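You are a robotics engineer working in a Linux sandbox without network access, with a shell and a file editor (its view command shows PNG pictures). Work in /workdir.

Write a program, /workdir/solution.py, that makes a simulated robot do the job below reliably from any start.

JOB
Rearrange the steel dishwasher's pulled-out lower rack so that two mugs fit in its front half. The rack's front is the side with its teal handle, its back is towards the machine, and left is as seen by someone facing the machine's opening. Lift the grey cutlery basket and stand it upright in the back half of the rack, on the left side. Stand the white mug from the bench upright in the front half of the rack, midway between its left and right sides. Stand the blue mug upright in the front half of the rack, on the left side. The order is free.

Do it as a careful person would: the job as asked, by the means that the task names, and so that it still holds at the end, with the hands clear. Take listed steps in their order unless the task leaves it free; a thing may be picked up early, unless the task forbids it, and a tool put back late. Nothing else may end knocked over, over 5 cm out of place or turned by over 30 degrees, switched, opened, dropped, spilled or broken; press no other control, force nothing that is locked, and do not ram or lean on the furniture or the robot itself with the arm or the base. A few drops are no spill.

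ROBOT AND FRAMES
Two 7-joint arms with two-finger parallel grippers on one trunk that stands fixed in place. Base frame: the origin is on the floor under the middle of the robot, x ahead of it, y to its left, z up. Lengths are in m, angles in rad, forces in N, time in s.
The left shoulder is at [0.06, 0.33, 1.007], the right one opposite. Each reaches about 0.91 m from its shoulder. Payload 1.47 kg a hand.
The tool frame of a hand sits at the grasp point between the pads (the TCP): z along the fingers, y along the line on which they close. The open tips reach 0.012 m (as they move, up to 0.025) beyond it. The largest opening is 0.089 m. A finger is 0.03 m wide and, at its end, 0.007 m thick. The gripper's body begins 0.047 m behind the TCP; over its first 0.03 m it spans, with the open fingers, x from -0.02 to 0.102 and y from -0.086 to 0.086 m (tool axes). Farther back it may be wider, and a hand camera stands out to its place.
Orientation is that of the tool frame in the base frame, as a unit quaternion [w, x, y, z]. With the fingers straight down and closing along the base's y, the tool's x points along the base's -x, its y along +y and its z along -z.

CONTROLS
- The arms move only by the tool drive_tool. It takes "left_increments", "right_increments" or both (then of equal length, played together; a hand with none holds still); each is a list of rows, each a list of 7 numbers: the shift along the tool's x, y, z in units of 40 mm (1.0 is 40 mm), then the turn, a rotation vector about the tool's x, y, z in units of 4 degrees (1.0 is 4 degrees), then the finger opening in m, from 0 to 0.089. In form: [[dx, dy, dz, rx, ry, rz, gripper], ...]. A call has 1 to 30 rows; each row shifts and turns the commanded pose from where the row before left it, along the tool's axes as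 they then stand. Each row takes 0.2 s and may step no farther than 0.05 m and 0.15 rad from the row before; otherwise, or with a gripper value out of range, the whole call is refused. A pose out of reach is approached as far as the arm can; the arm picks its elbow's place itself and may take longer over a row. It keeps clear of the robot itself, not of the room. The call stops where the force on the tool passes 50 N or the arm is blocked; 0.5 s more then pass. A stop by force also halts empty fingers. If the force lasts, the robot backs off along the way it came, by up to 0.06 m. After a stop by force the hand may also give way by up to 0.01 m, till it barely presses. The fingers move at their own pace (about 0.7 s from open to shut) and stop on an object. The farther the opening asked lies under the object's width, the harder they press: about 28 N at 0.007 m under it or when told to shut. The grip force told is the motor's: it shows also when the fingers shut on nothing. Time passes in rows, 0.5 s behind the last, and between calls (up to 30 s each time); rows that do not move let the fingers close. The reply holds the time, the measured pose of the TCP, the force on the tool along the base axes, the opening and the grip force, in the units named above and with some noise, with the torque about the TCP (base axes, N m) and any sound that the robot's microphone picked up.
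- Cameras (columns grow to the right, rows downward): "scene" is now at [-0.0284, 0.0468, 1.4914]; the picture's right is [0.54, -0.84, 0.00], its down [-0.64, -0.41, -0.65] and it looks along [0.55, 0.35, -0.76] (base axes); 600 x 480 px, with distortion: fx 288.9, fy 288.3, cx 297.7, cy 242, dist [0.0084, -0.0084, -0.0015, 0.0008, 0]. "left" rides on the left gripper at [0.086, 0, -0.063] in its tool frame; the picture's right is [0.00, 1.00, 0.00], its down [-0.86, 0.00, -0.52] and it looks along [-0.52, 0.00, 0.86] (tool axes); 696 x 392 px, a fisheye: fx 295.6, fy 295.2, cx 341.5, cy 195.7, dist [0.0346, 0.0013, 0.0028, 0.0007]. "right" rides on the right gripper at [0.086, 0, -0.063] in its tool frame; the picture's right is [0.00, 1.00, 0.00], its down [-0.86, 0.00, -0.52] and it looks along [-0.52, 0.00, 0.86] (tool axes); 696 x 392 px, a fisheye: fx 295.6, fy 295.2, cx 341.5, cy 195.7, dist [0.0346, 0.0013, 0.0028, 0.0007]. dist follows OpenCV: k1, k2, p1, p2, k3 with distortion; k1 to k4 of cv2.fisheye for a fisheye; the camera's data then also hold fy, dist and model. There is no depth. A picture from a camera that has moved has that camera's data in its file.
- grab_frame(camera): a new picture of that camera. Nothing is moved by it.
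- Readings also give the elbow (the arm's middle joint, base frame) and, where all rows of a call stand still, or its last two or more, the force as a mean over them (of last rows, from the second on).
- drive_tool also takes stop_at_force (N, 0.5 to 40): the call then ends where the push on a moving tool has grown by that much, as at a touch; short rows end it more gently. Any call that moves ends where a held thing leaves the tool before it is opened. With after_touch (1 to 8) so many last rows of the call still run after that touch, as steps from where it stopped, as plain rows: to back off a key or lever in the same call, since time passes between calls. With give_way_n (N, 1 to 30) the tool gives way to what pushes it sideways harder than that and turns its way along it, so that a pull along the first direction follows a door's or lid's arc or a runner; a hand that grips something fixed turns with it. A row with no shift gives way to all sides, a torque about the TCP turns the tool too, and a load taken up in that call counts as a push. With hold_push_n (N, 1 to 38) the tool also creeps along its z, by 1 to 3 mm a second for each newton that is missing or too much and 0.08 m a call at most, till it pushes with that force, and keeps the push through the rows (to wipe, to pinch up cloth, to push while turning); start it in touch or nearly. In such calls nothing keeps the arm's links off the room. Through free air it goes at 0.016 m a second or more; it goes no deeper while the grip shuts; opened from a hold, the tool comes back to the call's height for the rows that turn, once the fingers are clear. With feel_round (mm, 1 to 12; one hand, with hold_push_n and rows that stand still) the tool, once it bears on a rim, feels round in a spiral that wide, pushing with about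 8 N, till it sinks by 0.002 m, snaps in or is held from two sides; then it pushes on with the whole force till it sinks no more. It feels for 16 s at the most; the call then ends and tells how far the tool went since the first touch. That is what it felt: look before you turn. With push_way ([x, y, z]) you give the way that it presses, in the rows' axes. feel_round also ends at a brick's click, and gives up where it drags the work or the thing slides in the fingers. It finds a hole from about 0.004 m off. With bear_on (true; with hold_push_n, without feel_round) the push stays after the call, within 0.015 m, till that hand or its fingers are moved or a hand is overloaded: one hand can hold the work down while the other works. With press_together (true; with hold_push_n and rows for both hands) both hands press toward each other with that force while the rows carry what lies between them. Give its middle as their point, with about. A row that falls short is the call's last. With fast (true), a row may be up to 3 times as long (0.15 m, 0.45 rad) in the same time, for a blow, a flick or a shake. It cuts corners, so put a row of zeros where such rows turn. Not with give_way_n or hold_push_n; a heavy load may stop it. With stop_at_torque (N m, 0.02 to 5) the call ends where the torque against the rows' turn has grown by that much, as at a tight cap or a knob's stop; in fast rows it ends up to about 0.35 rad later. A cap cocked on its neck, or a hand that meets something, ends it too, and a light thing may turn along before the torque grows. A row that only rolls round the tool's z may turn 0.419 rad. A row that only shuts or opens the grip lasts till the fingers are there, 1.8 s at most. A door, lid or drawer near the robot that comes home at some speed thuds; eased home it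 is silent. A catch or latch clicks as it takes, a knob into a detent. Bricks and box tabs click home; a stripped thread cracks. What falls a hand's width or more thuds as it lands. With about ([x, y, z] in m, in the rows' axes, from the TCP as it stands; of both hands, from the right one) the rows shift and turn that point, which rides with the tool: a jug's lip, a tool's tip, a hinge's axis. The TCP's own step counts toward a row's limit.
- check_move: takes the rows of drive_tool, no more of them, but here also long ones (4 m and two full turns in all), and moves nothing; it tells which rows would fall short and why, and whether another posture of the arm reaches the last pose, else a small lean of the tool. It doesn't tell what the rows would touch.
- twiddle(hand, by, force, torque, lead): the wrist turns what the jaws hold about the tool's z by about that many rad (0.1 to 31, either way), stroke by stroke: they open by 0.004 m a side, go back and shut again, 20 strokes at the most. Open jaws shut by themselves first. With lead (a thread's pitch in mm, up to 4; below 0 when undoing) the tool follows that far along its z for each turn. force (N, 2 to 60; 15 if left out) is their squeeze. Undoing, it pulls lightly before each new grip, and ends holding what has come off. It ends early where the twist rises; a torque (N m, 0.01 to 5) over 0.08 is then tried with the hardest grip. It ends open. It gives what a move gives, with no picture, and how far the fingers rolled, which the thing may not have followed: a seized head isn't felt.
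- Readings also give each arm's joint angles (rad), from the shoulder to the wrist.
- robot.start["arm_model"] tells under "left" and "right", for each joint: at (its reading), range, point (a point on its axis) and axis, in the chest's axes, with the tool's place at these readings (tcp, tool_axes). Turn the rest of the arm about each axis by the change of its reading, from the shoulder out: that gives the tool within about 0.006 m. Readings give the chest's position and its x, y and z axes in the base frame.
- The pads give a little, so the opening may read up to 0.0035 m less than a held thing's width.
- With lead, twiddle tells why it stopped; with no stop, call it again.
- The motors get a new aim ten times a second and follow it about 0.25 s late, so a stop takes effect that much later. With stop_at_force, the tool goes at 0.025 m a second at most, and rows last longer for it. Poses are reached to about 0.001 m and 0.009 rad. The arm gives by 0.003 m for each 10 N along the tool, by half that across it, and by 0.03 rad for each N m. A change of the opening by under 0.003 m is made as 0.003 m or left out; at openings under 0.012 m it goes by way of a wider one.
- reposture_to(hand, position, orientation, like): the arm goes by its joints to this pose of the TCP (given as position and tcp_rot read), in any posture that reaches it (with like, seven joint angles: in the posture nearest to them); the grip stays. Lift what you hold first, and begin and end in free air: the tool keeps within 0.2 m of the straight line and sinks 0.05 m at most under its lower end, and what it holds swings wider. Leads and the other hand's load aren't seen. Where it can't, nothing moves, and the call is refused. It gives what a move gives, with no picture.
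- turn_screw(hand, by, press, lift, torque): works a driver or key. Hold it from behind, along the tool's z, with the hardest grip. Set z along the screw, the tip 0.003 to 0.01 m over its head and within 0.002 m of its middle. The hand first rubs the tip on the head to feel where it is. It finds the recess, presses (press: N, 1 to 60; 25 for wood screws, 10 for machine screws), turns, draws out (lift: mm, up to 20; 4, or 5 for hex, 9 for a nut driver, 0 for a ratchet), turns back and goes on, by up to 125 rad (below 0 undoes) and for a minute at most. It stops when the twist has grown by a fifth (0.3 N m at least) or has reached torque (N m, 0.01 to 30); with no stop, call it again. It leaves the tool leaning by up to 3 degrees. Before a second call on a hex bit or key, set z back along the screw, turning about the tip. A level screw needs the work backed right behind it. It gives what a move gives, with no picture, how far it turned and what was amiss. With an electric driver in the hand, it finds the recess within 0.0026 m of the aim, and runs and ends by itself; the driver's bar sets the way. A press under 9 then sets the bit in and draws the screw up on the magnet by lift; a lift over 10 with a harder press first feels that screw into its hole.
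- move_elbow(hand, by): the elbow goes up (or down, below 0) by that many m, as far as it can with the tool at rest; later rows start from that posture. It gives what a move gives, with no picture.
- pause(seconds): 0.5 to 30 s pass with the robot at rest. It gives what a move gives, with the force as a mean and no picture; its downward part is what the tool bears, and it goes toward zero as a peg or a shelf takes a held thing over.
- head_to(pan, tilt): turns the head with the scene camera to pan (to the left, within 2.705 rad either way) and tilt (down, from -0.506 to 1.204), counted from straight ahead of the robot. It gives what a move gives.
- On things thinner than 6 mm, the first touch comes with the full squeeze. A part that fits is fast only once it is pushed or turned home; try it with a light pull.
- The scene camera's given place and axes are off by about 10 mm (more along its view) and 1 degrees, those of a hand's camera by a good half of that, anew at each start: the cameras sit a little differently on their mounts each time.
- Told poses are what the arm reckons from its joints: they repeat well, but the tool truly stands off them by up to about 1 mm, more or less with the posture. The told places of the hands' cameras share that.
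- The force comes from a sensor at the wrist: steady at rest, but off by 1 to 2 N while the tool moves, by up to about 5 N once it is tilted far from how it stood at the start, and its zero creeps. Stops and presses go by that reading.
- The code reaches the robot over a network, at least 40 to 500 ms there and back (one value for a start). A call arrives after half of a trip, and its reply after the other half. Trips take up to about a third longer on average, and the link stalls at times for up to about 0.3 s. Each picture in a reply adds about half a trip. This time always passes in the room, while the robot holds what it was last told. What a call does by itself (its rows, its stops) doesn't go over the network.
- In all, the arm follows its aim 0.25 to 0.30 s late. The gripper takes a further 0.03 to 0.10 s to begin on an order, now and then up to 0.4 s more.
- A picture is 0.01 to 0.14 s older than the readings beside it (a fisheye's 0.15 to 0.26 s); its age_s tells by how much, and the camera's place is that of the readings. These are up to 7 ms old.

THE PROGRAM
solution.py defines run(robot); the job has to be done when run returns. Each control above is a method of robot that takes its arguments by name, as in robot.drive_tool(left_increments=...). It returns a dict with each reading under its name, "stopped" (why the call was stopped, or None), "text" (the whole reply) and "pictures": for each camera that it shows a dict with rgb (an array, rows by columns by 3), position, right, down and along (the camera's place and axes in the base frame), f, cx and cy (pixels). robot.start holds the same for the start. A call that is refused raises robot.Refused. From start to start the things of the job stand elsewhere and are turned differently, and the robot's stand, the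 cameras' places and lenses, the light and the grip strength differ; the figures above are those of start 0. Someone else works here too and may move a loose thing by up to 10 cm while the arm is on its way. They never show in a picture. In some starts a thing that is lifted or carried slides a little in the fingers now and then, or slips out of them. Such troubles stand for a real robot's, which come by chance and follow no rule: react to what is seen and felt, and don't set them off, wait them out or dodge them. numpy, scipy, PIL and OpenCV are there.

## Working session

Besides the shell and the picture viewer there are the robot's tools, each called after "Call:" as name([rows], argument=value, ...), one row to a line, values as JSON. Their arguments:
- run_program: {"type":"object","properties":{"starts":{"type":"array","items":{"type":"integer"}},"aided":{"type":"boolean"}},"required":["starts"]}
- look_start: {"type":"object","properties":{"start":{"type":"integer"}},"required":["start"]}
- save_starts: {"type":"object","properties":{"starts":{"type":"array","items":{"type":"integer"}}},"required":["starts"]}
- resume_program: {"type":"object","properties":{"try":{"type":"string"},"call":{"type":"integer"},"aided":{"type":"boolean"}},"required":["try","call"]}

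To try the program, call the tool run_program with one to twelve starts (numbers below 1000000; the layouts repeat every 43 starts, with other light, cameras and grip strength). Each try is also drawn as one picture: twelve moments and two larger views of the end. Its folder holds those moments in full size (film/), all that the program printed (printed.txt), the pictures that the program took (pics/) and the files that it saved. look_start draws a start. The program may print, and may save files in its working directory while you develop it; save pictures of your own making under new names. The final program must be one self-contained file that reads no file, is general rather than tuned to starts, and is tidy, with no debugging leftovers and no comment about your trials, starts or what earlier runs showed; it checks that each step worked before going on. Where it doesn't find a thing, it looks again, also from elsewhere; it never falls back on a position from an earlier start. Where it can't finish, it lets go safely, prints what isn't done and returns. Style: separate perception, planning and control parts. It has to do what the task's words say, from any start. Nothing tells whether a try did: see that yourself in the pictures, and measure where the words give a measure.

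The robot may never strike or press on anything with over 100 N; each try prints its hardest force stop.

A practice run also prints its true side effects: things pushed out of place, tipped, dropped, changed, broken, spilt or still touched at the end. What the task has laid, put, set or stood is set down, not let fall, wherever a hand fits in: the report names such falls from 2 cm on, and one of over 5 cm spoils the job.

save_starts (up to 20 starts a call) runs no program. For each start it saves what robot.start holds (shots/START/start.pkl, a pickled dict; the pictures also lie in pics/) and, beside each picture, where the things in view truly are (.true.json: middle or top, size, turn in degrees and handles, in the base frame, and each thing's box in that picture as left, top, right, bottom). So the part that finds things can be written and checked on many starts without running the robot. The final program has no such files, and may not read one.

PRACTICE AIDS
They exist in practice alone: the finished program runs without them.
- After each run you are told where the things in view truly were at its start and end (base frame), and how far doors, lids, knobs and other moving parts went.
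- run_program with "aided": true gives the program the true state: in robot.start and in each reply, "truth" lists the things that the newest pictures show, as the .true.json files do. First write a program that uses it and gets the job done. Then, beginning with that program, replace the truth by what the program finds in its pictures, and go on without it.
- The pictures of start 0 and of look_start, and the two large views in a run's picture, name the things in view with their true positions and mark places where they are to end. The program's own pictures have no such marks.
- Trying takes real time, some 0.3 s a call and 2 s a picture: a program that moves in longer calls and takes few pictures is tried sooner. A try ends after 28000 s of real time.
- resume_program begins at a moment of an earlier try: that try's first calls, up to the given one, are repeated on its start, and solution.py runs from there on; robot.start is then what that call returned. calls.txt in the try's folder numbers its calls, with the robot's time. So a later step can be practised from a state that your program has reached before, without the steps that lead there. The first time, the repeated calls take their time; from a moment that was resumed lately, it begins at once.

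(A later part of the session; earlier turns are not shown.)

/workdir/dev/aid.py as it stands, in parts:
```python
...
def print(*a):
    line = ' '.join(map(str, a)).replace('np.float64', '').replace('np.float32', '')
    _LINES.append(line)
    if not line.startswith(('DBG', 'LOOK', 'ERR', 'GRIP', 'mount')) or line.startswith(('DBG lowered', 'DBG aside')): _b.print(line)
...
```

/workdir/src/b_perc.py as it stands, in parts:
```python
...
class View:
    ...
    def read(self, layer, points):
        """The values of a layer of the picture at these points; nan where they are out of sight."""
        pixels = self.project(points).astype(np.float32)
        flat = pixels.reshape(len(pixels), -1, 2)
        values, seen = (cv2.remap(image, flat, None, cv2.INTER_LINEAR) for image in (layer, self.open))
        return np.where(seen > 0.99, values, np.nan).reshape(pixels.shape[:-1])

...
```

```bash
cd /workdir; cat dev/e5.py | head -70; ls runs; for r in runs/00[3-9]*; do echo == $r; grep -v "^DBG\|^LOOK" $r/printed.txt | cut -c1-200 | tail -14; done
```

```text
import numpy as np
from scipy.spatial.transform import Rotation as Rot
def rodr(ax,a):
    K=np.array([[0,-ax[2],ax[1]],[ax[2],0,-ax[0]],[-ax[1],ax[0],0]]); return np.eye(3)+np.sin(a)*K+(1-np.cos(a))*K@K
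class Kin:
    def __init__(s,start,side='left'):
        m=start['arm_model'][side]; s.at=np.array(m['at']); s.rng=np.array(m['range'])
        s.pt=np.array(m['point'])+start['chest position']; s.ax=np.array(m['axis']); s.ax/=np.linalg.norm(s.ax,axis=1,keepdims=True)
        s.tcp=np.array(m['tcp'])+start['chest position']; s.R0=np.array(m['tool_axes']).T
    def fk(s,q):
        R=np.eye(3); t=np.zeros(3); P=[]; A=[]
        for i in range(7):
            P.append(R@s.pt[i]+t); A.append(R@s.ax[i])
            Ri=rodr(s.ax[i],q[i]-s.at[i]); t=t+R@(s.pt[i]-Ri@s.pt[i]); R=R@Ri
        return R@s.tcp+t,R@s.R0,np.array(P),np.array(A)
    def ik(s,p,R,q,it=60,rest=None):
        q=np.array(q,float)
        for _ in range(it):
            p0,R0,P,A=s.fk(q)
            e=np.r_[p-p0,0.3*Rot.from_matrix(R@R0.T).as_rotvec()]
            J=np.r_[np.cross(A,p0-P).T,0.3*A.T]
            Ji=J.T@np.linalg.inv(J@J.T+1e-4*np.eye(6)); dq=Ji@e
            if rest is not None: dq+=(np.eye(7)-Ji@J)@(rest(q))*0.3
            dq*=min(1,0.3/max(abs(dq).max(),1e-9)); q=np.clip(q+dq,s.rng[:,0],s.rng[:,1])
            if abs(dq).max()<1e-4: break
        return q,np.linalg.norm(e)

def swivel(K,q):
    p,R,P,A=K.fk(q); S=P[1]; w=P[5]-S; n=unit(np.cross(UP,w)); e=P[3]-S; up=np.cross(unit(w),n); return np.arctan2(e@n,e@up)
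def ik_sw(K,T,sw,q0):
    def f(q):
        p,R,P,A=K.fk(q); return np.r_[p-T.p,0.3*turn_vector(R@T.R.T),0.2*(swivel(K,q)-sw),0.0005*(q-q0)]
    return least_squares(f,q0).x
def run(robot):
    K=Kin(robot.start); H=Hand(robot,'left'); job=Job(robot); job.hand=H
    _LAST[0]=robot.start
    r=[t for t in _true_things(robot.start) if t[0]=='rack']; job.rack=rack=r[0][1]
    o=Hand(robot,'right'); o.move(Pose([0.25,-0.35,1.15],o.pose.R))
    log=[]
    Q=lambda:np.array(H.reading['left_joint angles'])
    def rep(tag): print(tag,H.reading['time_s'],(rack.inverse()@H.pose).p,Q(),'sw %.0f'%np.degrees(swivel(K,Q())))
    def go(T,n=1):
        path=swing(H.pose,T); q0=Q(); p0=H.pose
        H.move(*path); log.append((q0,[(p.p,p.R) for p in [p0]+path],Q())); rep('go')
    def seed(sw):
        T=H.pose; q=ik_sw(K,T,np.radians(sw),Q()); x,y,z,w=Rotation.from_matrix(T.R).as_quat()
        try: H.reading=robot.reposture_to(hand='left',position=T.p.tolist(),orientation=[w,x,y,z],like=q.tolist())
        except robot.Refused as e: print('REF',e)
        print('asked',q,'err',H.pose.p-T.p); rep('seed')
    F=lambda x,y,z,yaw,lean=0:rack@Pose.fingers_down((x,y,z),np.radians(yaw),lean)
    job.rise(); rep('rise')
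    go(F(0.1,-0.14,0.28,180,0.17)); seed(-20); print(H.reading['text']); H.move(H.pose); rep('still'); H.move(H.pose); rep('still')
    go(F(0.1,-0.02,0.28,180,0.17)); go(F(0.1,-0.14,0.28,180,0.17)); go(F(0.0,-0.15,0.28,180,0.17)); go(F(0.1,-0.14,0.28,180,0.17))
    go(F(0.1,-0.02,0.28,180,0.17)); seed(-25); go(F(0.1,-0.02,0.25,180,0.17)); go(F(0.1,-0.14,0.28,180,0.17)); go(F(0.0,-0.15,0.28,180,0.17)); go(F(0.16,-0.2,0.28,180,0.0))
    seed(-10); go(F(0.16,-0.2,0.28,90,0.0)); go(F(0.16,-0.2,0.28,0,0.0)); go(F(0.3,-0.45,0.28,0,0.0)); go(F(0.3,-0.45,0.1,0,0.0)); go(F(0.3,-0.45,0.28,0,0.0)); go(F(0.33,-0.62,0.28,-90,0.0)); go(F(0.33,-0.62,0.28,90,0.0)); go(F(0.16,-0.2,0.28,180,0.0))
    r=robot.check_move(left_increments=[[0,0,1,0,0,0,0.05]]); print(r)
    H.reading=robot.move_elbow(hand='left',by=-0.02); rep('elbow')
    _pk.dump(log,open('qlog.pkl','wb'))
002_start1
004_start0
005_start2
006_start1
007_start1
008_start1
009_start1
010_start1
011_start1
012_start31
013_start30
014_start1
015_start1
015_start2
016_start2
017_start0
017_start2
017_start3
018_start17
018_start24
018_start30
018_start31
018_start7
018_start8
== runs/004_start0
STOP stopped in row 1 (left hand): the arm was blocked (forearm on something outside); the commanded pose is now the measured one
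left t 5.0 err [-0.2313  0.0829 -0.1044] 21.48 q [-1.937, -0.283, 0.592, 1.758, 0.161, 1.641, 1.749] elb [0.102, 0.3029, 1.301] F [0.1, -0.1, 0.0] []
taken
left t 7.3 err [-0.1431  0.0209 -0.0678] 15.08 q [-0.878, 0.62, 0.805, 0.393, -0.841, 2.423, 2.26] elb [0.2169, 0.4591, 1.224] F [0.4, -0.3, 0.7] []
left t 9.9 err [-0.0021 -0.001  -0.0017] 0.6 q [-0.48, 0.871, 0.661, 0.361, -0.922, 2.409, 2.403] elb [0.297, 0.4168, 1.1639] F [1.4, -0.4, 0.9] []
left t 12.6 err [0.0001 0.0005 0.    ] 0.55 q [-1.321, 0.197, 0.888, 1.457, -0.515, 1.955, 2.37] elb [0.122, 0.407, 1.2879] F [1.2, 0.1, 1.2] []
left t 19.0 err [-0.0018  0.0004 -0.0009] 0.21 q [0.579, 1.312, -2.463, 1.642, 1.101, 2.395, 3.058] elb [0.3059, 0.2081, 1.121] F [-0.2, 0.3, -0.1] []
left t 21.5 err [0.0018 0.0001 0.0004] 0.16 q [0.578, 1.279, -2.552, 1.92, 0.775, 2.278, 2.642] elb [0.3011, 0.2081, 1.1328] F [-0.1, 0.1, 0.0] []
left t 23.6 err [-0.0009 -0.0004  0.0001] 0.31 q [0.714, 2.019, -2.71, 2.217, 1.283, 2.327, 3.06] elb [0.29, 0.16, 0.923] F [-0.3, 1.8, 1.3] []
left t 25.5 err [0.0007 0.0004 0.0002] 0.23 q [0.398, 1.244, -2.583, 1.408, 1.21, 2.574, 3.058] elb [0.313, 0.2538, 1.1429] F [0.0, 0.2, -0.1] []
left t 26.3 err [-0.0026 -0.1985 -0.0485] 86.45 q [0.246, 1.299, -2.695, 1.372, 1.337, 2.7, 3.063] elb [0.327, 0.2861, 1.1311] F [-0.4, 0.2, -0.1] []
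left t 27.3 err [-0.0993 -0.1731 -0.0483] 90.11 q [0.246, 1.299, -2.695, 1.372, 1.337, 2.702, 3.063] elb [0.3272, 0.2859, 1.1321] F [-0.3, -0.1, 0.1] []
left t 28.2 err [ 0.1063 -0.1758  0.0517] 86.45 q [0.246, 1.299, -2.693, 1.374, 1.335, 2.7, 3.06] elb [0.3267, 0.287, 1.132] F [-0.2, 0.1, 0.0] []
left t 30.8 err [-0.0233  0.1797  0.0506] 3.58 q [0.251, 1.302, -2.695, 1.379, 1.333, 2.702, 3.061] elb [0.327, 0.2851, 1.1299] F [0.0, -0.1, 0.2] []
== runs/005_start2
right t 2.6 err [-0.001  -0.0001 -0.0006] 0.16 q [0.368, -0.703, -0.026, 2.112, -0.016, 1.731, -2.794] elb [-0.0789, -0.3849, 1.2639] F [0.2, -0.1, -0.2] []
left t 4.5 err [ 0.0004 -0.0001  0.    ] 0.16 q [-0.614, -0.159, 0.569, 1.946, 0.087, 1.332, 3.068] elb [0.0739, 0.305, 1.303] F [0.2, 0.3, 0.0] []
it found no way there; nothing moved
it found no way there; nothing moved
it found no way there; nothing moved
left t 11.4 err [ 0.0006 -0.0006  0.0002] 0.32 q [-0.469, -0.147, 0.438, 1.946, 0.063, 1.33, 1.515] elb [0.074, 0.312, 1.304] F [0.2, 0.0, 0.0] []
left t 14.9 err [-0.0007  0.0001  0.0005] 0.16 q [-0.34, -0.145, 0.316, 1.951, 0.045, 1.326, -0.038] elb [0.0721, 0.317, 1.304] F [-0.1, 0.2, 0.2] []
== runs/006_start1
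right_ft_force: [0.2, -0.3, -0.2]
right_moment: [0.03, 0.03, 0.01]
right_gripper_width: 0.0889
right_grasp_force: 0.0
right_joint angles: [0.665, -0.993, -0.304, 2.182, -0.269, 1.92, -2.737]
right_elbow: [-0.102, -0.4771, 1.209]
left joints allow a turn about the tool's z of: [6.109, -2.443]
chest position: [0.0001, 0.0001, 1.0072]
chest axes: [[1.0, 0.0, 0.0], [0.0, 1.0, 0.0], [0.0, 0.0, 1.0]]
head pan, tilt: [0.717, 0.888]
stopped in row 10 (left hand): the force on the tool changed by as much as was asked; the commanded pose now lies on the row's line, as far along as the tool got
left t 57.9 err [-0.0004  0.0002  0.0003] 0.16 q [-1.066, -0.48, 0.052, 2.119, -0.138, 1.553, 1.866] elb [0.019, 0.251, 1.2912] F [0.4, -0.3, -0.3] []
left t 60.2 err [ 0.0001 -0.0004  0.0005] 0.35 q [-0.944, -0.126, 0.295, 1.632, -0.099, 1.73, 2.21] elb [0.08, 0.3322, 1.304] F [0.2, 0.0, 0.2] []
[{'name': 'cutlery basket', 'centre': [0.173, 0.631, 0.946], 'size': [0.164, 0.227, 0.219], 'yaw': 75.0, 'tilt': 0, 'foot_top_z': [0.837, 1.056], 'handles': [[0.173, 0.631, 1.049]]}, {'name': 'mug', '
== runs/007_start1
[{'name': 'mug', 'centre': [0.441, 0.292, 0.757], 'size': [0.116, 0.078, 0.095], 'yaw': 51.0, 'tilt': 0, 'foot_top_z': [0.71, 0.805], 'handles': [[0.475, 0.333, 0.765]]}, {'name': 'mug', 'centre': [0.
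turn [ 0.0012 -0.0001 -0.0002] [-0.089, 0.314, 0.918, 1.449, -0.244, 1.506, 3.021] 0.0889
left t 99.7 err [-0.0002 -0.0006  0.0003] 0.28 q [-0.082, 0.347, 0.836, 1.836, -0.293, 1.082, 3.06] elb [0.1952, 0.3022, 1.2708] F [0.2, 0.0, 0.1] []
left t 101.9 err [ 0.      0.0008 -0.0001] 0.15 q [0.115, 0.415, 0.595, 1.934, -0.298, 0.88, 3.06] elb [0.2141, 0.2829, 1.258] F [0.1, -0.2, -0.1] []
left t 106.2 err [-0.0002  0.0001 -0.0004] 0.36 q [0.278, 0.52, 0.403, 1.967, -0.297, 0.714, 3.061] elb [0.2351, 0.2592, 1.2369] F [-0.1, 0.1, -0.1] []
grip 0.0077 26.3 [-0.5, 0.4, 2.0] [-0.06, 0.22, -0.02]
left t 111.7 err [-0.0019 -0.0001 -0.0013] 0.28 q [0.328, 0.206, 0.387, 1.484, -0.084, 1.466, 2.918] elb [0.155, 0.2759, 1.2841] F [0.2, -0.2, -3.9] []
turn [-0.0005  0.0004 -0.001 ] [0.033, -0.356, -0.588, 2.009, -0.194, 1.44, -0.061] 0.0077
left t 118.9 err [ 0.0006 -0.0001  0.0008] 0.24 q [0.012, -0.335, -0.616, 2.246, -0.211, 1.18, -0.058] elb [0.0039, 0.361, 1.298] F [0.2, 0.1, -2.6] []
left t 124.4 err [ 0.001  -0.0003 -0.0003] 0.24 q [0.017, -0.188, -0.682, 2.436, -0.157, 0.857, -0.12] elb [0.046, 0.3628, 1.3021] F [2.5, -0.8, -2.0] []
z [0.3672 0.5767 0.8897] 0.0077
[2.44, -0.71, -2.29]
left t 130.8 err [ 0.     -0.0054 -0.0001] 0.29 q [0.026, -0.367, -0.59, 2.075, -0.201, 1.375, -0.059] elb [-0.003, 0.3611, 1.2959] F [0.3, -0.4, -0.5] []
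[{'name': 'mug', 'centre': [0.441, 0.292, 0.757], 'size': [0.116, 0.078, 0.095], 'yaw': 51.0, 'tilt': 0, 'foot_top_z': [0.71, 0.805], 'handles': [[0.475, 0.333, 0.765]]}, {'name': 'mug', 'centre': [0.
== runs/008_start1
left t 118.0 err [ 0.0002  0.0002 -0.0011] 0.33 q [-0.63, 0.234, 1.108, 2.073, 0.216, 0.817, -1.326] elb [0.1612, 0.3459, 1.2869] F [0.0, 0.5, 0.1] []
left t 120.5 err [-0.0011 -0.0012 -0.0001] 0.49 q [0.019, 0.583, 0.721, 1.688, -0.433, 1.04, -0.766] elb [0.253, 0.2922, 1.2299] F [-0.2, -0.2, -0.4] []
left t 125.0 err [ 0.0006  0.0002 -0.0003] 0.2 q [0.065, 0.696, 0.642, 1.731, -0.515, 0.892, -0.71] elb [0.2779, 0.2841, 1.2049] F [0.0, 0.0, 0.0] []
grip 0.0 21.9 [0.0, 0.0, 0.0] [0.0, 0.01, 0.0]
left t 130.5 err [-0.0003  0.0005  0.0002] 0.2 q [0.106, 0.48, 0.745, 1.176, -0.318, 1.597, -0.857] elb [0.225, 0.2771, 1.249] F [0.2, 0.2, -0.4] []
turn [0.0006 0.0001 0.0008] [-0.824, -0.192, 0.305, 1.895, 0.058, 1.429, 2.346] 0.0
left t 143.0 err [ 0.0001 -0.0005  0.    ] 0.24 q [-0.798, -0.138, 0.328, 2.058, 0.045, 1.213, 2.388] elb [0.0779, 0.3248, 1.3041] F [0.0, 0.0, -0.1] []
left t 147.0 err [-0.      0.0005 -0.0002] 0.21 q [-0.787, -0.082, 0.326, 2.196, 0.03, 1.025, 2.4] elb [0.0899, 0.3361, 1.3031] F [0.1, 0.1, -0.1] []
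left t 148.4 err [-0.0001  0.0005  0.0005] 0.32 q [-0.791, -0.091, 0.319, 2.231, 0.031, 0.995, 2.396] elb [0.088, 0.3351, 1.3029] F [0.1, 0.1, -0.1] []
left t 151.1 err [ 0.0001 -0.0006 -0.0001] 0.45 q [-0.787, -0.054, 0.318, 2.272, 0.03, 0.92, 2.389] elb [0.096, 0.3418, 1.302] F [0.2, 0.0, -0.2] []
z [0.4473 0.5232 0.9099] 0.0
[0.05, 0.02, -0.23] [-0.02, 0.0, -0.01]
left t 157.0 err [ 0.0002 -0.0008 -0.0003] 0.26 q [-0.771, -0.169, 0.284, 1.95, 0.047, 1.351, 2.375] elb [0.07, 0.32, 1.3039] F [0.1, 0.5, -0.4] []
[{'name': 'mug', 'centre': [0.498, 0.716, 0.884], 'size': [0.116, 0.078, 0.095], 'yaw': 75.0, 'tilt': 0, 'foot_top_z': [0.837, 0.932], 'handles': [[0.512, 0.768, 0.892]]}, {'name': 'mug', 'centre': [0
== runs/009_start1
    views.append(self.look())
                 ~~~~~~~~~^^
  File "solution.py", line 775, in look
    return self.hand.look(self.mount)
           ~~~~~~~~~~~~~~^^^^^^^^^^^^
  File "solution.py", line 1010, in _l
    v = _look(self, mount); f = sys._getframe(1); names = []
  File "solution.py", line 692, in look
    return hand_view(self.reading["pictures"][self.side], self.pose, self.opening, mount)
                                                          ^^^^^^^^^
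  File "solution.py", line 683, in pose
    w, x, y, z = self.reading[self.side + "_tcp_rot"]
                 ~~~~~~~~~~~~^^^^^^^^^^^^^^^^^^^^^^^^
KeyError: 'left_tcp_rot'
```

```bash
cd /workdir && cat > dev/marg.py <<'EOF'
import re,sys,glob,numpy as np
num=lambda s:[float(x) for x in re.findall(r'-?\d+\.?\d*(?:e-?\d+)?|nan',s)]
for d in sorted(sum((glob.glob('runs/'+a+'*') for a in sys.argv[1:]),[])):
    try: T=open(d+'/all.txt').read().split('\n')
    except FileNotFoundError: continue
    g=lambda p:[num(l[len(p):]) for l in T if l.startswith(p)]
    o=[d[5:]]
    o.append('spot %s'%[x[0] for x in g('DBG spot')]); o.append('survey %s'%g('DBG survey')[-1][:2])
    if g('ERR survey rack'): o.append('rackerr %s'%g('ERR survey rack')[0][:2])
    b=g('DBG basket'); o.append('bask gap %.2f sup %.2f'%(min(x[0]-x[1] for x in b),min(x[4] for x in b)))
    c=g('DBG confirm'); o.append('conf %s'%sorted(x[0] for x in c)[:2])
    h=g('DBG held'); o.append('held %.2f'%min(max(x[:-1]) for x in h))
    r=[x for x in g('DBG rim') if x[4]>0.5 and x[5]>0.5 and x[3]>0.35*x[5]]; o.append('rim %.2f/%.2f'%(min(x[3]/x[5] for x in r),min(x[4] for x in r)))
    o.append('hand %s'%sorted(num(l)[0] for l in T if l.startswith('DBG handle') and num(l)[0]>0.06)[:2])
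    for k in ('ERR inspect mug','ERR held mug','ERR held basket'):
        e=[x[:3] for x in g(k) if len(x)>3]
        if e: o.append(k[4:]+' %s'%np.abs(e).max(0))
    G=g('GRIP'); J=[(np.array(b[:3])-a[:3]) for a,b in zip(G,G[1:])]; J=[j for j in J if np.linalg.norm(j)<0.02]
    o.append('gripjump %.1f tilt %.0f'%(1000*max(np.linalg.norm(j) for j in J),min([x[3] for x in G if x[2]<0.12] or [0])))
    print(' | '.join(o))
EOF
python3 dev/marg.py 017 018
```

```text
017_start0 | spot [0.47] | survey [0.56, 0.42] | rackerr [2.2, 0.4] | bask gap 0.01 sup 0.98 | conf [0.9, 0.9] | held 0.96 | rim 0.65/0.94 | hand [0.34, 0.36] | inspect mug [2.3 2.  0. ] | held mug [4.7 2.1 7.6] | held basket [2.6 1.  2.6] | gripjump 7.4 tilt 177
017_start2 | spot [0.5] | survey [0.55, 0.37] | rackerr [1.5, -0.7] | bask gap 0.12 sup 0.99 | conf [0.28, 0.82] | held 0.92 | rim 0.71/0.90 | hand [0.38, 0.42] | inspect mug [3.  3.1 0. ] | held mug [5.8 3.  5.8] | held basket [1.9 1.3 2.8] | gripjump 2.7 tilt 177
017_start3 | spot [0.43] | survey [0.57, 0.46] | rackerr [0.2, -0.8] | bask gap 0.13 sup 0.99 | conf [0.9, 0.93] | held 1.00 | rim 0.75/0.92 | hand [0.31, 0.31] | inspect mug [1.7 1.8 0. ] | held mug [3.3 2.8 4.6] | held basket [1.8 0.6 1.2] | gripjump 1.9 tilt 177
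018_start17 | spot [0.57] | survey [0.57, 0.38] | rackerr [-0.3, -1.5] | bask gap 0.02 sup 1.00 | conf [0.73, 0.93] | held 0.96 | rim 0.68/0.92 | hand [0.38, 0.38] | inspect mug [0.6 2.1 0. ] | held mug [4.7 1.3 7.6] | held basket [0.9 2.4 4.6] | gripjump 5.6 tilt 177
018_start24 | spot [0.51] | survey [0.47, 0.47] | rackerr [0.5, 0.6] | bask gap 0.12 sup 0.92 | conf [0.33, 0.83] | held 0.92 | rim 0.66/0.85 | hand [0.36, 0.38] | inspect mug [0.7 3.2 0. ] | held mug [4.5 5.7 4.1] | held basket [1.  1.1 2.4] | gripjump 2.0 tilt 178
018_start30 | spot [0.56] | survey [0.51, 0.34] | rackerr [-0.0, -2.2] | bask gap 0.02 sup 0.97 | conf [0.8, 0.9] | held 0.90 | rim 0.73/0.94 | hand [0.32, 0.33] | inspect mug [1.3 3.  0. ] | held mug [3.8 1.5 4.8] | held basket [2.4 1.4 1.7] | gripjump 11.7 tilt 178
018_start31 | spot [0.64] | survey [0.59, 0.46] | rackerr [0.7, -0.7] | bask gap 0.11 sup 0.95 | conf [0.8, 0.82] | held 0.92 | rim 0.69/0.92 | hand [0.09, 0.12] | inspect mug [1.4 2.4 0. ] | held mug [2.  2.8 4.9] | held basket [1.8 0.6 1. ] | gripjump 1.4 tilt 178
018_start7 | spot [0.53] | survey [0.52, 0.42] | rackerr [1.1, -0.7] | bask gap 0.03 sup 0.98 | conf [0.8, 0.98] | held 1.00 | rim 0.74/0.96 | hand [0.12, 0.13] | inspect mug [2.2 2.8 0. ] | held mug [4.1 2.6 7.1] | held basket [2.4 1.9 3.3] | gripjump 2.0 tilt 177
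018_start8 | spot [0.4] | survey [0.58, 0.31] | rackerr [0.5, -1.5] | bask gap 0.10 sup 0.98 | conf [0.81, 0.88] | held 0.92 | rim 0.73/0.85 | hand [0.23, 0.27] | inspect mug [1.7 2.9 0. ] | held mug [3.3 3.2 5.2] | held basket [2.4 0.5 2.2] | gripjump 1.9 tilt 177
```

```bash
cd /workdir && grep -n "GRIP\|ERR held\|DBG held\|lowered" runs/018_start30/all.txt | cut -c1-120; grep -n -B3 -A1 "DBG handle" runs/018_start31/all.txt runs/018_start7/all.txt | grep -v "LOOK.*q \[x" | cut -c1-150 | grep -v neighbour; grep "DBG basket\|DBG survey" runs/018_start{24,30,17}/all.txt
```

```text
19:DBG held [(0.9), (0.9), (0.44), (0.88), (0.9)] 0.59
21:ERR held basket [ 2.4 -1.4  0.2] yaw -89.7 tilt 0.4 0
22:GRIP [-0.0016 -0.0003  0.1971] 171.2
24:DBG held [(0.93), (0.93), (0.43), (0.92), (0.94)] 0.59
26:ERR held basket [0.5 0.2 1.7] yaw -89.6 tilt 1.0 0
27:GRIP [-0.0024 -0.0005  0.1968] 171.3
29:DBG held [(1.0), (1.0), (1.0), (1.0), (1.0)] 0.62
31:ERR held basket [ 1.6 -0.8  0.4] yaw -89.6 tilt 0.2 0
32:GRIP [-0.0011 -0.      0.2084] 171.3
33:DBG lowered True [-0.0016  0.0002  0.0004] 0.2
59:DBG held [(1.0), (1.0), (1.0), (1.0), (1.0)] 0.48
61:ERR held mug [ 0.4 -0.4  4.3] yaw 0.9 tilt 1.9 2
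62:GRIP [-0.0268  0.0242  0.0917] 178.1
64:DBG held [(1.0), (1.0), (0.61), (1.0), (1.0)] 0.5
66:ERR held mug [0.3 0.4 3.7] yaw 1.2 tilt 0.6 1
67:GRIP [-0.0269  0.0232  0.0913] 178.2
69:DBG held [(1.0), (0.92), (0.09), (1.0), (1.0)] 0.48
71:ERR held mug [ 1.1 -1.5  4.1] yaw 1.3 tilt 0.9 1
72:GRIP [-0.0264  0.0233  0.0912] 178.3
73:DBG lowered True [ 0.0013 -0.001   0.0031] 0.9
93:DBG held [(0.91), (0.91), (0.55), (0.91), (0.91)] 0.46
95:ERR held mug [ 1.  -0.9  4.5] yaw -1.0 tilt 1.3 1
96:GRIP [-0.0356 -0.0012  0.0839] 178.2
98:DBG held [(1.0), (1.0), (0.35), (1.0), (1.0)] 0.46
100:ERR held mug [ 3.8 -1.3  4.8] yaw -0.9 tilt 1.7 1
101:GRIP [-0.0355 -0.0016  0.0819] 177.6
103:DBG held [(1.0), (0.95), (0.3), (0.95), (1.0)] 0.46
105:ERR held mug [ 1.8 -1.   3. ] yaw -1.0 tilt 0.6 1
106:GRIP [-0.0353 -0.0018  0.0825] 177.5
107:DBG lowered True [-0.0004  0.0014  0.003 ] 0.6
runs/018_start31/all.txt-42-DBG rim [0.097 0.328 0.71 ] 0.2 0.19 1.0 0.0
runs/018_start31/all.txt-43-LOOK 12 inspect_mug<g 120.6 q [0.522, -0.475, 0.009, 2.332, -0.19, 1.635, 2.649] w 0.06
runs/018_start31/all.txt-44-DBG rim [0.275 0.291 0.71 ] 0.82 1.0 1.0 nan
runs/018_start31/all.txt:45:DBG handle white 0.45 286.0
runs/018_start31/all.txt-46-ERR inspect mug [ 0.8 -1.5  0. ] yaw 0.0 tilt 0.0 0
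runs/018_start31/all.txt-47-LOOK 13 move_mug<move<attempt 120.6 q [0.522, -0.475, 0.009, 2.332, -0.19, 1.635, 2.649] w 0.06
runs/018_start31/all.txt:48:DBG handle blue 0.09 178.0
runs/018_start31/all.txt:49:DBG handle white 0.12 164.0
runs/018_start31/all.txt:51:DBG handle blue 0.0 0.0
runs/018_start31/all.txt:52:DBG handle white 0.18 192.00000000000003
--
runs/018_start31/all.txt-75-DBG lowered True [ 0.0033 -0.0019  0.0035] 2.2
runs/018_start31/all.txt-76-LOOK 19 inspect_mug<g 191.6 q [-0.026, 0.22, -0.766, 1.401, -0.248, 1.614, 1.655] w 0.024
runs/018_start31/all.txt-77-DBG rim [0.351 0.751 0.837] 0.69 0.98 1.0 nan
runs/018_start31/all.txt:78:DBG handle white 0.14 90.0
runs/018_start31/all.txt-79-ERR inspect mug [1.4 0.7 0. ] yaw -3.0 tilt 0.0 0
--
runs/018_start31/all.txt-86-DBG rim [0.079 0.299 0.71 ] 0.18 0.21 1.0 0.0
runs/018_start31/all.txt-87-LOOK 21 inspect_mug<g 214.8 q [0.78, -0.162, 0.113, 2.063, -0.23, 1.559, 2.503] w 0.024
runs/018_start31/all.txt-88-DBG rim [0.322 0.146 0.71 ] 0.77 1.0 1.0 nan
runs/018_start31/all.txt:89:DBG handle blue 0.46 186.0
runs/018_start31/all.txt-90-ERR inspect mug [-0.7 -0.8  0. ] yaw -0.0 tilt 0.0 0
runs/018_start31/all.txt-91-LOOK 22 move_mug<move<attempt 214.8 q [0.78, -0.162, 0.113, 2.063, -0.23, 1.559, 2.503] w 0.024
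runs/018_start31/all.txt:92:DBG handle blue 0.0 0.0
runs/018_start31/all.txt:93:DBG handle white 0.14 232.00000000000003
runs/018_start31/all.txt:95:DBG handle blue 0.0 0.0
runs/018_start31/all.txt:96:DBG handle white 0.14 232.00000000000003
--
runs/018_start31/all.txt-119-DBG lowered True [0.0026 0.0012 0.0032] 0.8
runs/018_start31/all.txt-120-LOOK 28 inspect_mug<g 278.6 q [-0.977, -0.066, 0.457, 1.628, -0.284, 1.827, 2.227] w 0.0244
runs/018_start31/all.txt-121-DBG rim [0.313 0.6   0.837] 0.7 0.92 1.0 nan
runs/018_start31/all.txt:122:DBG handle blue 0.45 258.0
runs/018_start31/all.txt-123-ERR inspect mug [ 1.4 -2.4  0. ] yaw -1.0 tilt 0.0 0
--
runs/018_start31/all.txt-125-DBG basket [(1.03), (0.86), (0.71), (0.64)] 0.95 0.9 1.0 1.0
runs/018_start31/all.txt-126-LOOK 30 inspect_mug<g 299.8 q [-0.038, 0.225, -0.754, 1.391, -0.243, 1.625, 1.653] w 0.0244
runs/018_start31/all.txt-127-DBG rim [0.351 0.751 0.837] 0.77 0.98 1.0 nan
runs/018_start31/all.txt:128:DBG handle white 0.16 90.0
runs/018_start31/all.txt-129-ERR inspect mug [1.1 0.6 0. ] yaw -3.0 tilt 0.0 0
--
runs/018_start7/all.txt-40-DBG rim [0.115 0.307 0.71 ] 0.2 0.19 1.0 0.0
runs/018_start7/all.txt-41-LOOK 12 inspect_mug<g 103.4 q [0.463, -0.138, 0.019, 2.061, -0.354, 1.422, 2.143] w 0.0595
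runs/018_start7/all.txt-42-DBG rim [0.442 0.274 0.71 ] 0.84 1.0 1.0 nan
runs/018_start7/all.txt:43:DBG handle white 0.43 144.0
runs/018_start7/all.txt-44-ERR inspect mug [-0.7 -1.4  0. ] yaw 0.0 tilt 0.0 0
runs/018_start7/all.txt-45-LOOK 13 move_mug<move<attempt 103.4 q [0.463, -0.138, 0.019, 2.061, -0.354, 1.422, 2.143] w 0.0595
runs/018_start7/all.txt:46:DBG handle blue 0.0 0.0
runs/018_start7/all.txt:47:DBG handle white 0.13 202.0
runs/018_start7/all.txt:49:DBG handle blue 0.04 94.0
runs/018_start7/all.txt:50:DBG handle white 0.12 276.0
--
runs/018_start7/all.txt-73-DBG lowered True [ 0.0031 -0.0018  0.0056] 1.7
runs/018_start7/all.txt-74-LOOK 19 inspect_mug<g 169.1 q [-0.059, 0.326, -0.745, 1.342, -0.073, 1.278, 0.838] w 0.0241
runs/018_start7/all.txt-75-DBG rim [0.504 0.8   0.837] 0.78 1.0 1.0 nan
runs/018_start7/all.txt:76:DBG handle white 0.3 50.0
runs/018_start7/all.txt-77-ERR inspect mug [1.9 0.  0. ] yaw -2.0 tilt 0.0 0
--
runs/018_start7/all.txt-94-DBG rim [0.174 0.453 0.71 ] 0.15 0.22 0.75 0.0
runs/018_start7/all.txt-95-LOOK 23 inspect_mug<g 196.4 q [0.738, 0.302, 0.0, 1.524, -0.335, 1.539, 2.18] w 0.0241
runs/018_start7/all.txt-96-DBG rim [0.501 0.099 0.71 ] 0.81 1.0 1.0 nan
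runs/018_start7/all.txt:97:DBG handle blue 0.46 90.0
runs/018_start7/all.txt-98-ERR inspect mug [0.6 0.1 0. ] yaw 0.0 tilt 0.0 0
--
runs/018_start7/all.txt-121-DBG lowered True [0.0017 0.0033 0.004 ] 2.0
runs/018_start7/all.txt-122-LOOK 30 inspect_mug<g 253.2 q [0.056, 0.161, -0.492, 1.431, -0.325, 1.606, 1.656] w 0.0241
runs/018_start7/all.txt-123-DBG rim [0.461 0.649 0.837] 0.82 1.0 1.0 nan
runs/018_start7/all.txt:124:DBG handle blue 0.44 246.00000000000003
runs/018_start7/all.txt-125-ERR inspect mug [ 1.3 -2.8  0. ] yaw -2.0 tilt 0.0 0
--
runs/018_start7/all.txt-127-DBG basket [(0.94), (0.91), (0.75), (0.74)] 0.98 0.9 1.0 0.96
runs/018_start7/all.txt-128-LOOK 32 inspect_mug<g 261.5 q [-0.058, 0.326, -0.747, 1.342, -0.073, 1.281, 0.838] w 0.0241
runs/018_start7/all.txt-129-DBG rim [0.505 0.8   0.837] 0.74 1.0 1.0 nan
runs/018_start7/all.txt:130:DBG handle white 0.3 50.0
runs/018_start7/all.txt-131-ERR inspect mug [ 2.2 -0.2  0. ] yaw -2.0 tilt 0.0 0
runs/018_start24/all.txt:DBG survey [(0.47), (0.47), (0.34)]
runs/018_start24/all.txt:DBG basket [(0.64), (0.52), (0.48), (0.45)] 1.0 0.6 1.0 0.72
runs/018_start24/all.txt:DBG basket [(1.03), (0.89), (0.79), (0.77)] 0.98 0.91 1.0 0.96
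runs/018_start24/all.txt:DBG basket [(0.93), (0.81), (0.79), (0.64)] 0.92 0.96 0.95 0.56
runs/018_start30/all.txt:DBG survey [(0.51), (0.34), (0.42)]
runs/018_start30/all.txt:DBG basket [(0.64), (0.62), (0.46), (0.42)] 1.0 0.6 0.77 0.63
runs/018_start30/all.txt:DBG basket [(1.01), (0.89), (0.72), (0.65)] 0.97 0.9 0.99 1.0
runs/018_start30/all.txt:DBG basket [(1.01), (0.86), (0.7), (0.65)] 0.97 0.9 0.99 0.98
runs/018_start17/all.txt:DBG survey [(0.57), (0.38), (0.47)]
runs/018_start17/all.txt:DBG basket [(0.61), (0.59), (0.51), (0.45)] 1.0 0.6 0.99 0.37
runs/018_start17/all.txt:DBG basket [(1.03), (0.88), (0.72), (0.71)] 1.0 0.99 1.0 0.95
runs/018_start17/all.txt:DBG basket [(1.03), (0.91), (0.75), (0.74)] 1.0 0.9 1.0 0.98
```

```bash
cd /workdir && ls && wc -l src/*.py dev/aid.py && cat mk.sh && cat src/a_head.py
```

```text
dev
fk.sh
mk.sh
pics
runs
shots
solution.py
src
start0
v
  236 src/a_head.py
  343 src/b_perc.py
  228 src/c_plan.py
   99 src/d_ctrl.py
  327 src/e_job.py
   64 dev/aid.py
 1297 total
#!/bin/bash
cd /workdir; if [ "$1" = final ]; then cat src/*.py > solution.py; else cat src/*.py dev/aid.py $@ > solution.py; fi; python3 -c "import ast;ast.parse(open('solution.py').read())"; wc -l solution.py
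"""Moves the cutlery basket to the back of the dishwasher's lower rack and stands two mugs in front.

The left hand does the work and all the close looking; the right one is parked out of its way.
The parts below are: geometry, shapes of the things, perception, planning, control and the job.
"""
from copy import copy
from dataclasses import dataclass
from itertools import product

import cv2
import numpy as np
from scipy.ndimage import gaussian_filter1d, maximum_filter
from scipy.optimize import least_squares
from scipy.spatial.transform import Rotation


class Trouble(Exception):
    """A step did not work out; the message says how."""


# ======================================================================================
# Geometry
# ======================================================================================

UP = np.array([0.0, 0.0, 1.0])


def unit(vectors):
    return vectors / (np.linalg.norm(vectors, axis=-1, keepdims=True) + 1e-12)


def wrap(angle):
    return (angle + np.pi) % (2 * np.pi) - np.pi


def turn(rotation_vector):
    return Rotation.from_rotvec(rotation_vector).as_matrix()


def turn_vector(matrix):
    return Rotation.from_matrix(matrix).as_rotvec()


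class Pose:
    """A place p with axes R. Calling it takes points from its own frame to its parent's."""

    def __init__(self, p=(0.0, 0.0, 0.0), R=None):
        self.p = np.array(p, float)
        self.R = np.eye(3) if R is None else np.array(R, float)

    @staticmethod
    def upright(p, yaw=0.0):
        return Pose(p, turn(yaw * UP))

    @staticmethod
    def fingers_down(p, yaw, lean=0.0):
        """A tool pose with its camera toward yaw; lean tips the fingers that way."""
        return Pose(p, turn(yaw * UP) @ np.diag([1.0, -1.0, -1.0]) @ turn([0.0, lean, 0.0]))

    def __call__(self, points):
        return np.asarray(points, float) @ self.R.T + self.p

    def __matmul__(self, other):
        return Pose(self(other.p), self.R @ other.R)

    def inverse(self):
        return Pose(-self.p @ self.R, self.R.T)

    def shifted(self, shift):
        """Shifted along the parent's axes."""
        return Pose(self.p + shift, self.R)

    def nudged(self, change):
        """Shifted by change[:3] along, and turned by change[3:] about, its own axes."""
        return self @ Pose(change[:3], turn(change[3:]))

    @property
    def yaw(self):
        return np.arctan2(self.R[1, 0], self.R[0, 0])

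    @property
    def tilt(self):
        return np.arccos(np.clip(self.R[2, 2], -1.0, 1.0))


def distance(one, other):
    return np.linalg.norm(one.p - other.p)


def between(start, goal, share):
    return Pose(start.p + share * (goal.p - start.p), start.R @ turn(share * turn_vector(start.R.T @ goal.R)))


def in_steps(start, path, shift, spin):
    """Poses along the path from the start on, no more than this shift and this spin apart."""
    for goal in path:
        count = 1 + int(max(distance(start, goal) / shift, np.linalg.norm(turn_vector(start.R.T @ goal.R)) / spin))
        yield from (between(start, goal, share) for share in np.arange(1, count + 1) / count)
        start = goal


def along_segments(segments, spacing):
    """Points along straight segments, and the direction at each."""
    points, directions = [], []
    for start, end in np.array(segments, float):
        count = max(2, int(round(np.linalg.norm(end - start) / spacing)) + 1)
        points.append(np.linspace(start, end, count))
        directions.append(np.tile(unit(end - start), (count, 1)))
    return np.vstack(points), np.vstack(directions)


def circle(radius, height, count=36):
    angles = np.linspace(0.0, 2 * np.pi, count, endpoint=False)
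    return np.c_[radius * np.cos(angles), radius * np.sin(angles), np.full(count, height)]


def box_skin(low, high, spacing=0.012):
    """Points all over the faces of a box."""
    axes = [np.linspace(a, b, max(2, int((b - a) / spacing) + 2)) for a, b in zip(low, high)]
    grid = np.stack(np.meshgrid(*axes), -1).reshape(-1, 3)
    return grid[(np.isclose(grid, low) | np.isclose(grid, high)).any(axis=1)]


def gap_to_boxes(points, boxes):
    """The least distance from any point to any box (low, high); below 0 if one lies inside."""
    gap = np.inf
    for low, high in boxes:
        beyond = np.maximum(low - points, points - high)
        distance = np.linalg.norm(np.maximum(beyond, 0.0), axis=1) + np.minimum(beyond.max(axis=1), 0.0)
        gap = min(gap, distance.min(initial=np.inf))
    return gap


# ======================================================================================
# Shapes of the things
# ======================================================================================

@dataclass
class Lines:
    """Thin strokes by which a thing is known in a picture."""
    points: np.ndarray
    along: np.ndarray
    width: float
    may_be_dark: bool = False


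# The rack's frame lies in the middle of its floor: x toward its front, y to the right as seen
# by someone facing the machine, z up.
RACK_HEIGHT = 0.837
BENCH_Z = -0.127
DOOR_Z = -0.054
TINE_ROWS_X = (-0.146, -0.0553, 0.0553, 0.146)
TINE_HEIGHT = 0.07
CROSS_WIRES_X = TINE_ROWS_X + (-0.2145, -0.185, -0.015, 0.015, 0.185, 0.2145)
LONG_WIRES_Y = (-0.235, -0.195, -0.078, 0.0, 0.109, 0.195, 0.235)
RAILS_Z = (0.0715, 0.131)
RACK_SIDE = 0.2565
RACK_END = 0.254
RACK_WIRES = Lines(*along_segments(
    [((x, -0.22, -0.002), (x, 0.22, -0.002)) for x in CROSS_WIRES_X]
    + [((-0.2, y, -0.002), (0.2, y, -0.002)) for y in LONG_WIRES_Y]
    + [((-0.19, y, z), (0.19, y, z)) for y in (-RACK_SIDE, RACK_SIDE) for z in RAILS_Z], 0.015),
    width=0.0035, may_be_dark=True)
RACK_GRIP = along_segments([((0.26, -0.07, 0.185), (0.26, 0.07, 0.185))], 0.01)[0]


def rack_skin():
    """Points on what stands up from the rack's floor, and on the door's side beneath it."""
    outline = [(RACK_END, -0.21), (RACK_END, 0.21), (0.21, RACK_SIDE), (-RACK_END, RACK_SIDE),
               (-RACK_END, -RACK_SIDE), (0.21, -RACK_SIDE), (RACK_END, -0.21)]
    walls = [((*a, z), (*b, z)) for a, b in zip(outline, outline[1:]) for z in (0.03, 0.1, *RAILS_Z)]
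    tines = [((x, y, 0.0), (x, y - 0.014, TINE_HEIGHT))
             for x in TINE_ROWS_X for y in 0.218 - 0.0302 * np.arange(15)]
    door = [((-0.22, y, z), (0.4, y, z)) for y in (-0.3, 0.3) for z in (-0.06, -0.035)]
    wheels = [((-0.22, y, 0.0), (0.22, y, 0.0)) for y in (-0.275, 0.275)]
    return np.vstack([along_segments(walls + tines + door + wheels, 0.008)[0],
                      box_skin((0.25, -0.085, 0.16), (0.272, 0.085, 0.205))])


RACK_SKIN = rack_skin()

# The basket's frame lies in the middle of its foot, with x along its handle. Two slots across
# its underside take a pair of tine rows.
LID_Z = 0.129
BASKET_HANDLE_Z = 0.212
BASKET_BARS = Lines(*along_segments(
    [((x, side * 0.022, LID_Z), (x, side * 0.073, LID_Z))
     for x in np.linspace(-0.098, 0.098, 14) for side in (-1, 1)]
    + [((-0.09, y, LID_Z), (0.09, y, LID_Z)) for y in (-0.047, 0.047)], 0.015), width=0.004)
BASKET_HANDLE = Lines(*along_segments(
    [((-0.108, 0.0, BASKET_HANDLE_Z), (0.108, 0.0, BASKET_HANDLE_Z))], 0.004), width=0.019)
BASKET_BODY_SKIN = box_skin((-0.114, -0.09, 0.0), (0.114, 0.09, LID_Z + 0.003))
BASKET_HANDLE_SKIN = box_skin((-0.114, -0.01, 0.19), (0.114, 0.01, 0.219))

# A mug's frame lies in the middle of its foot, with x toward its handle.
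MUG_RADIUS = 0.039
MUG_HEIGHT = 0.095
MUG_WALL_RADIUS = 0.0358
MUG_RIM = Lines(circle(0.038, MUG_HEIGHT, 48), np.cross(UP, circle(1.0, 0.0, 48)), width=0.0035)
GLASS_RIM = Lines(circle(0.039, 0.092, 48), MUG_RIM.along, width=0.003, may_be_dark=True)
MUG_HANDLE_TOP = np.array([[0.045, 0, 0.084], [0.051, 0, 0.085], [0.057, 0, 0.083],
                           [0.063, 0, 0.079], [0.069, 0, 0.072]])
MUG_HANDLE_BOX = (np.array([MUG_RADIUS, -0.007, 0.02]), np.array([0.078, 0.007, 0.087]))
MUG_BODY_SKIN = np.vstack([circle(MUG_RADIUS, z) for z in np.linspace(0.0, MUG_HEIGHT, 8)])
MUG_HANDLE_SKIN = box_skin(*MUG_HANDLE_BOX)
MUG_SKIN = np.vstack([MUG_BODY_SKIN, MUG_HANDLE_SKIN])

# The arm and its hand.
SHOULDER = np.array([0.06, 0.33, 1.007])
WRIST_BEHIND_TOOL = 0.247
WRIST_OFFSET = 0.076
ARM_REACH = (0.152, 0.628)
FULL_OPENING = 0.089
CAMERA_IN_TOOL = np.array([0.086, 0.0, -0.063])


def finger_boxes(opening):
    """Boxes round the two fingers and their links, in the tool's frame."""
    tip = 0.025 - 0.013 * (opening / FULL_OPENING) ** 2
    boxes = []
    for half_width, thickness, back, front in ((0.015, 0.012, tip - 0.035, tip),
                                               (0.02, 0.025, -0.047, tip - 0.035),
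                                               (0.02, 0.042, -0.08, -0.047)):
        for side in (-1, 1):
            inner, outer = sorted((side * opening / 2, side * (opening / 2 + thickness)))
            boxes.append((np.array([-half_width, inner, back]), np.array([half_width, outer, front])))
    return boxes


def hand_boxes(opening):
    """The fingers, the camera and the gripper's round body."""
    body = [(np.array([-x, -y, -0.3]), np.array([x, y, -0.083]))
            for x, y in ((0.05, 0.017), (0.032, 0.034), (0.012, 0.049))]
    return finger_boxes(opening) + body + [(np.array([-0.02, -0.04, -0.1]), np.array([0.102, 0.04, -0.047]))]
```

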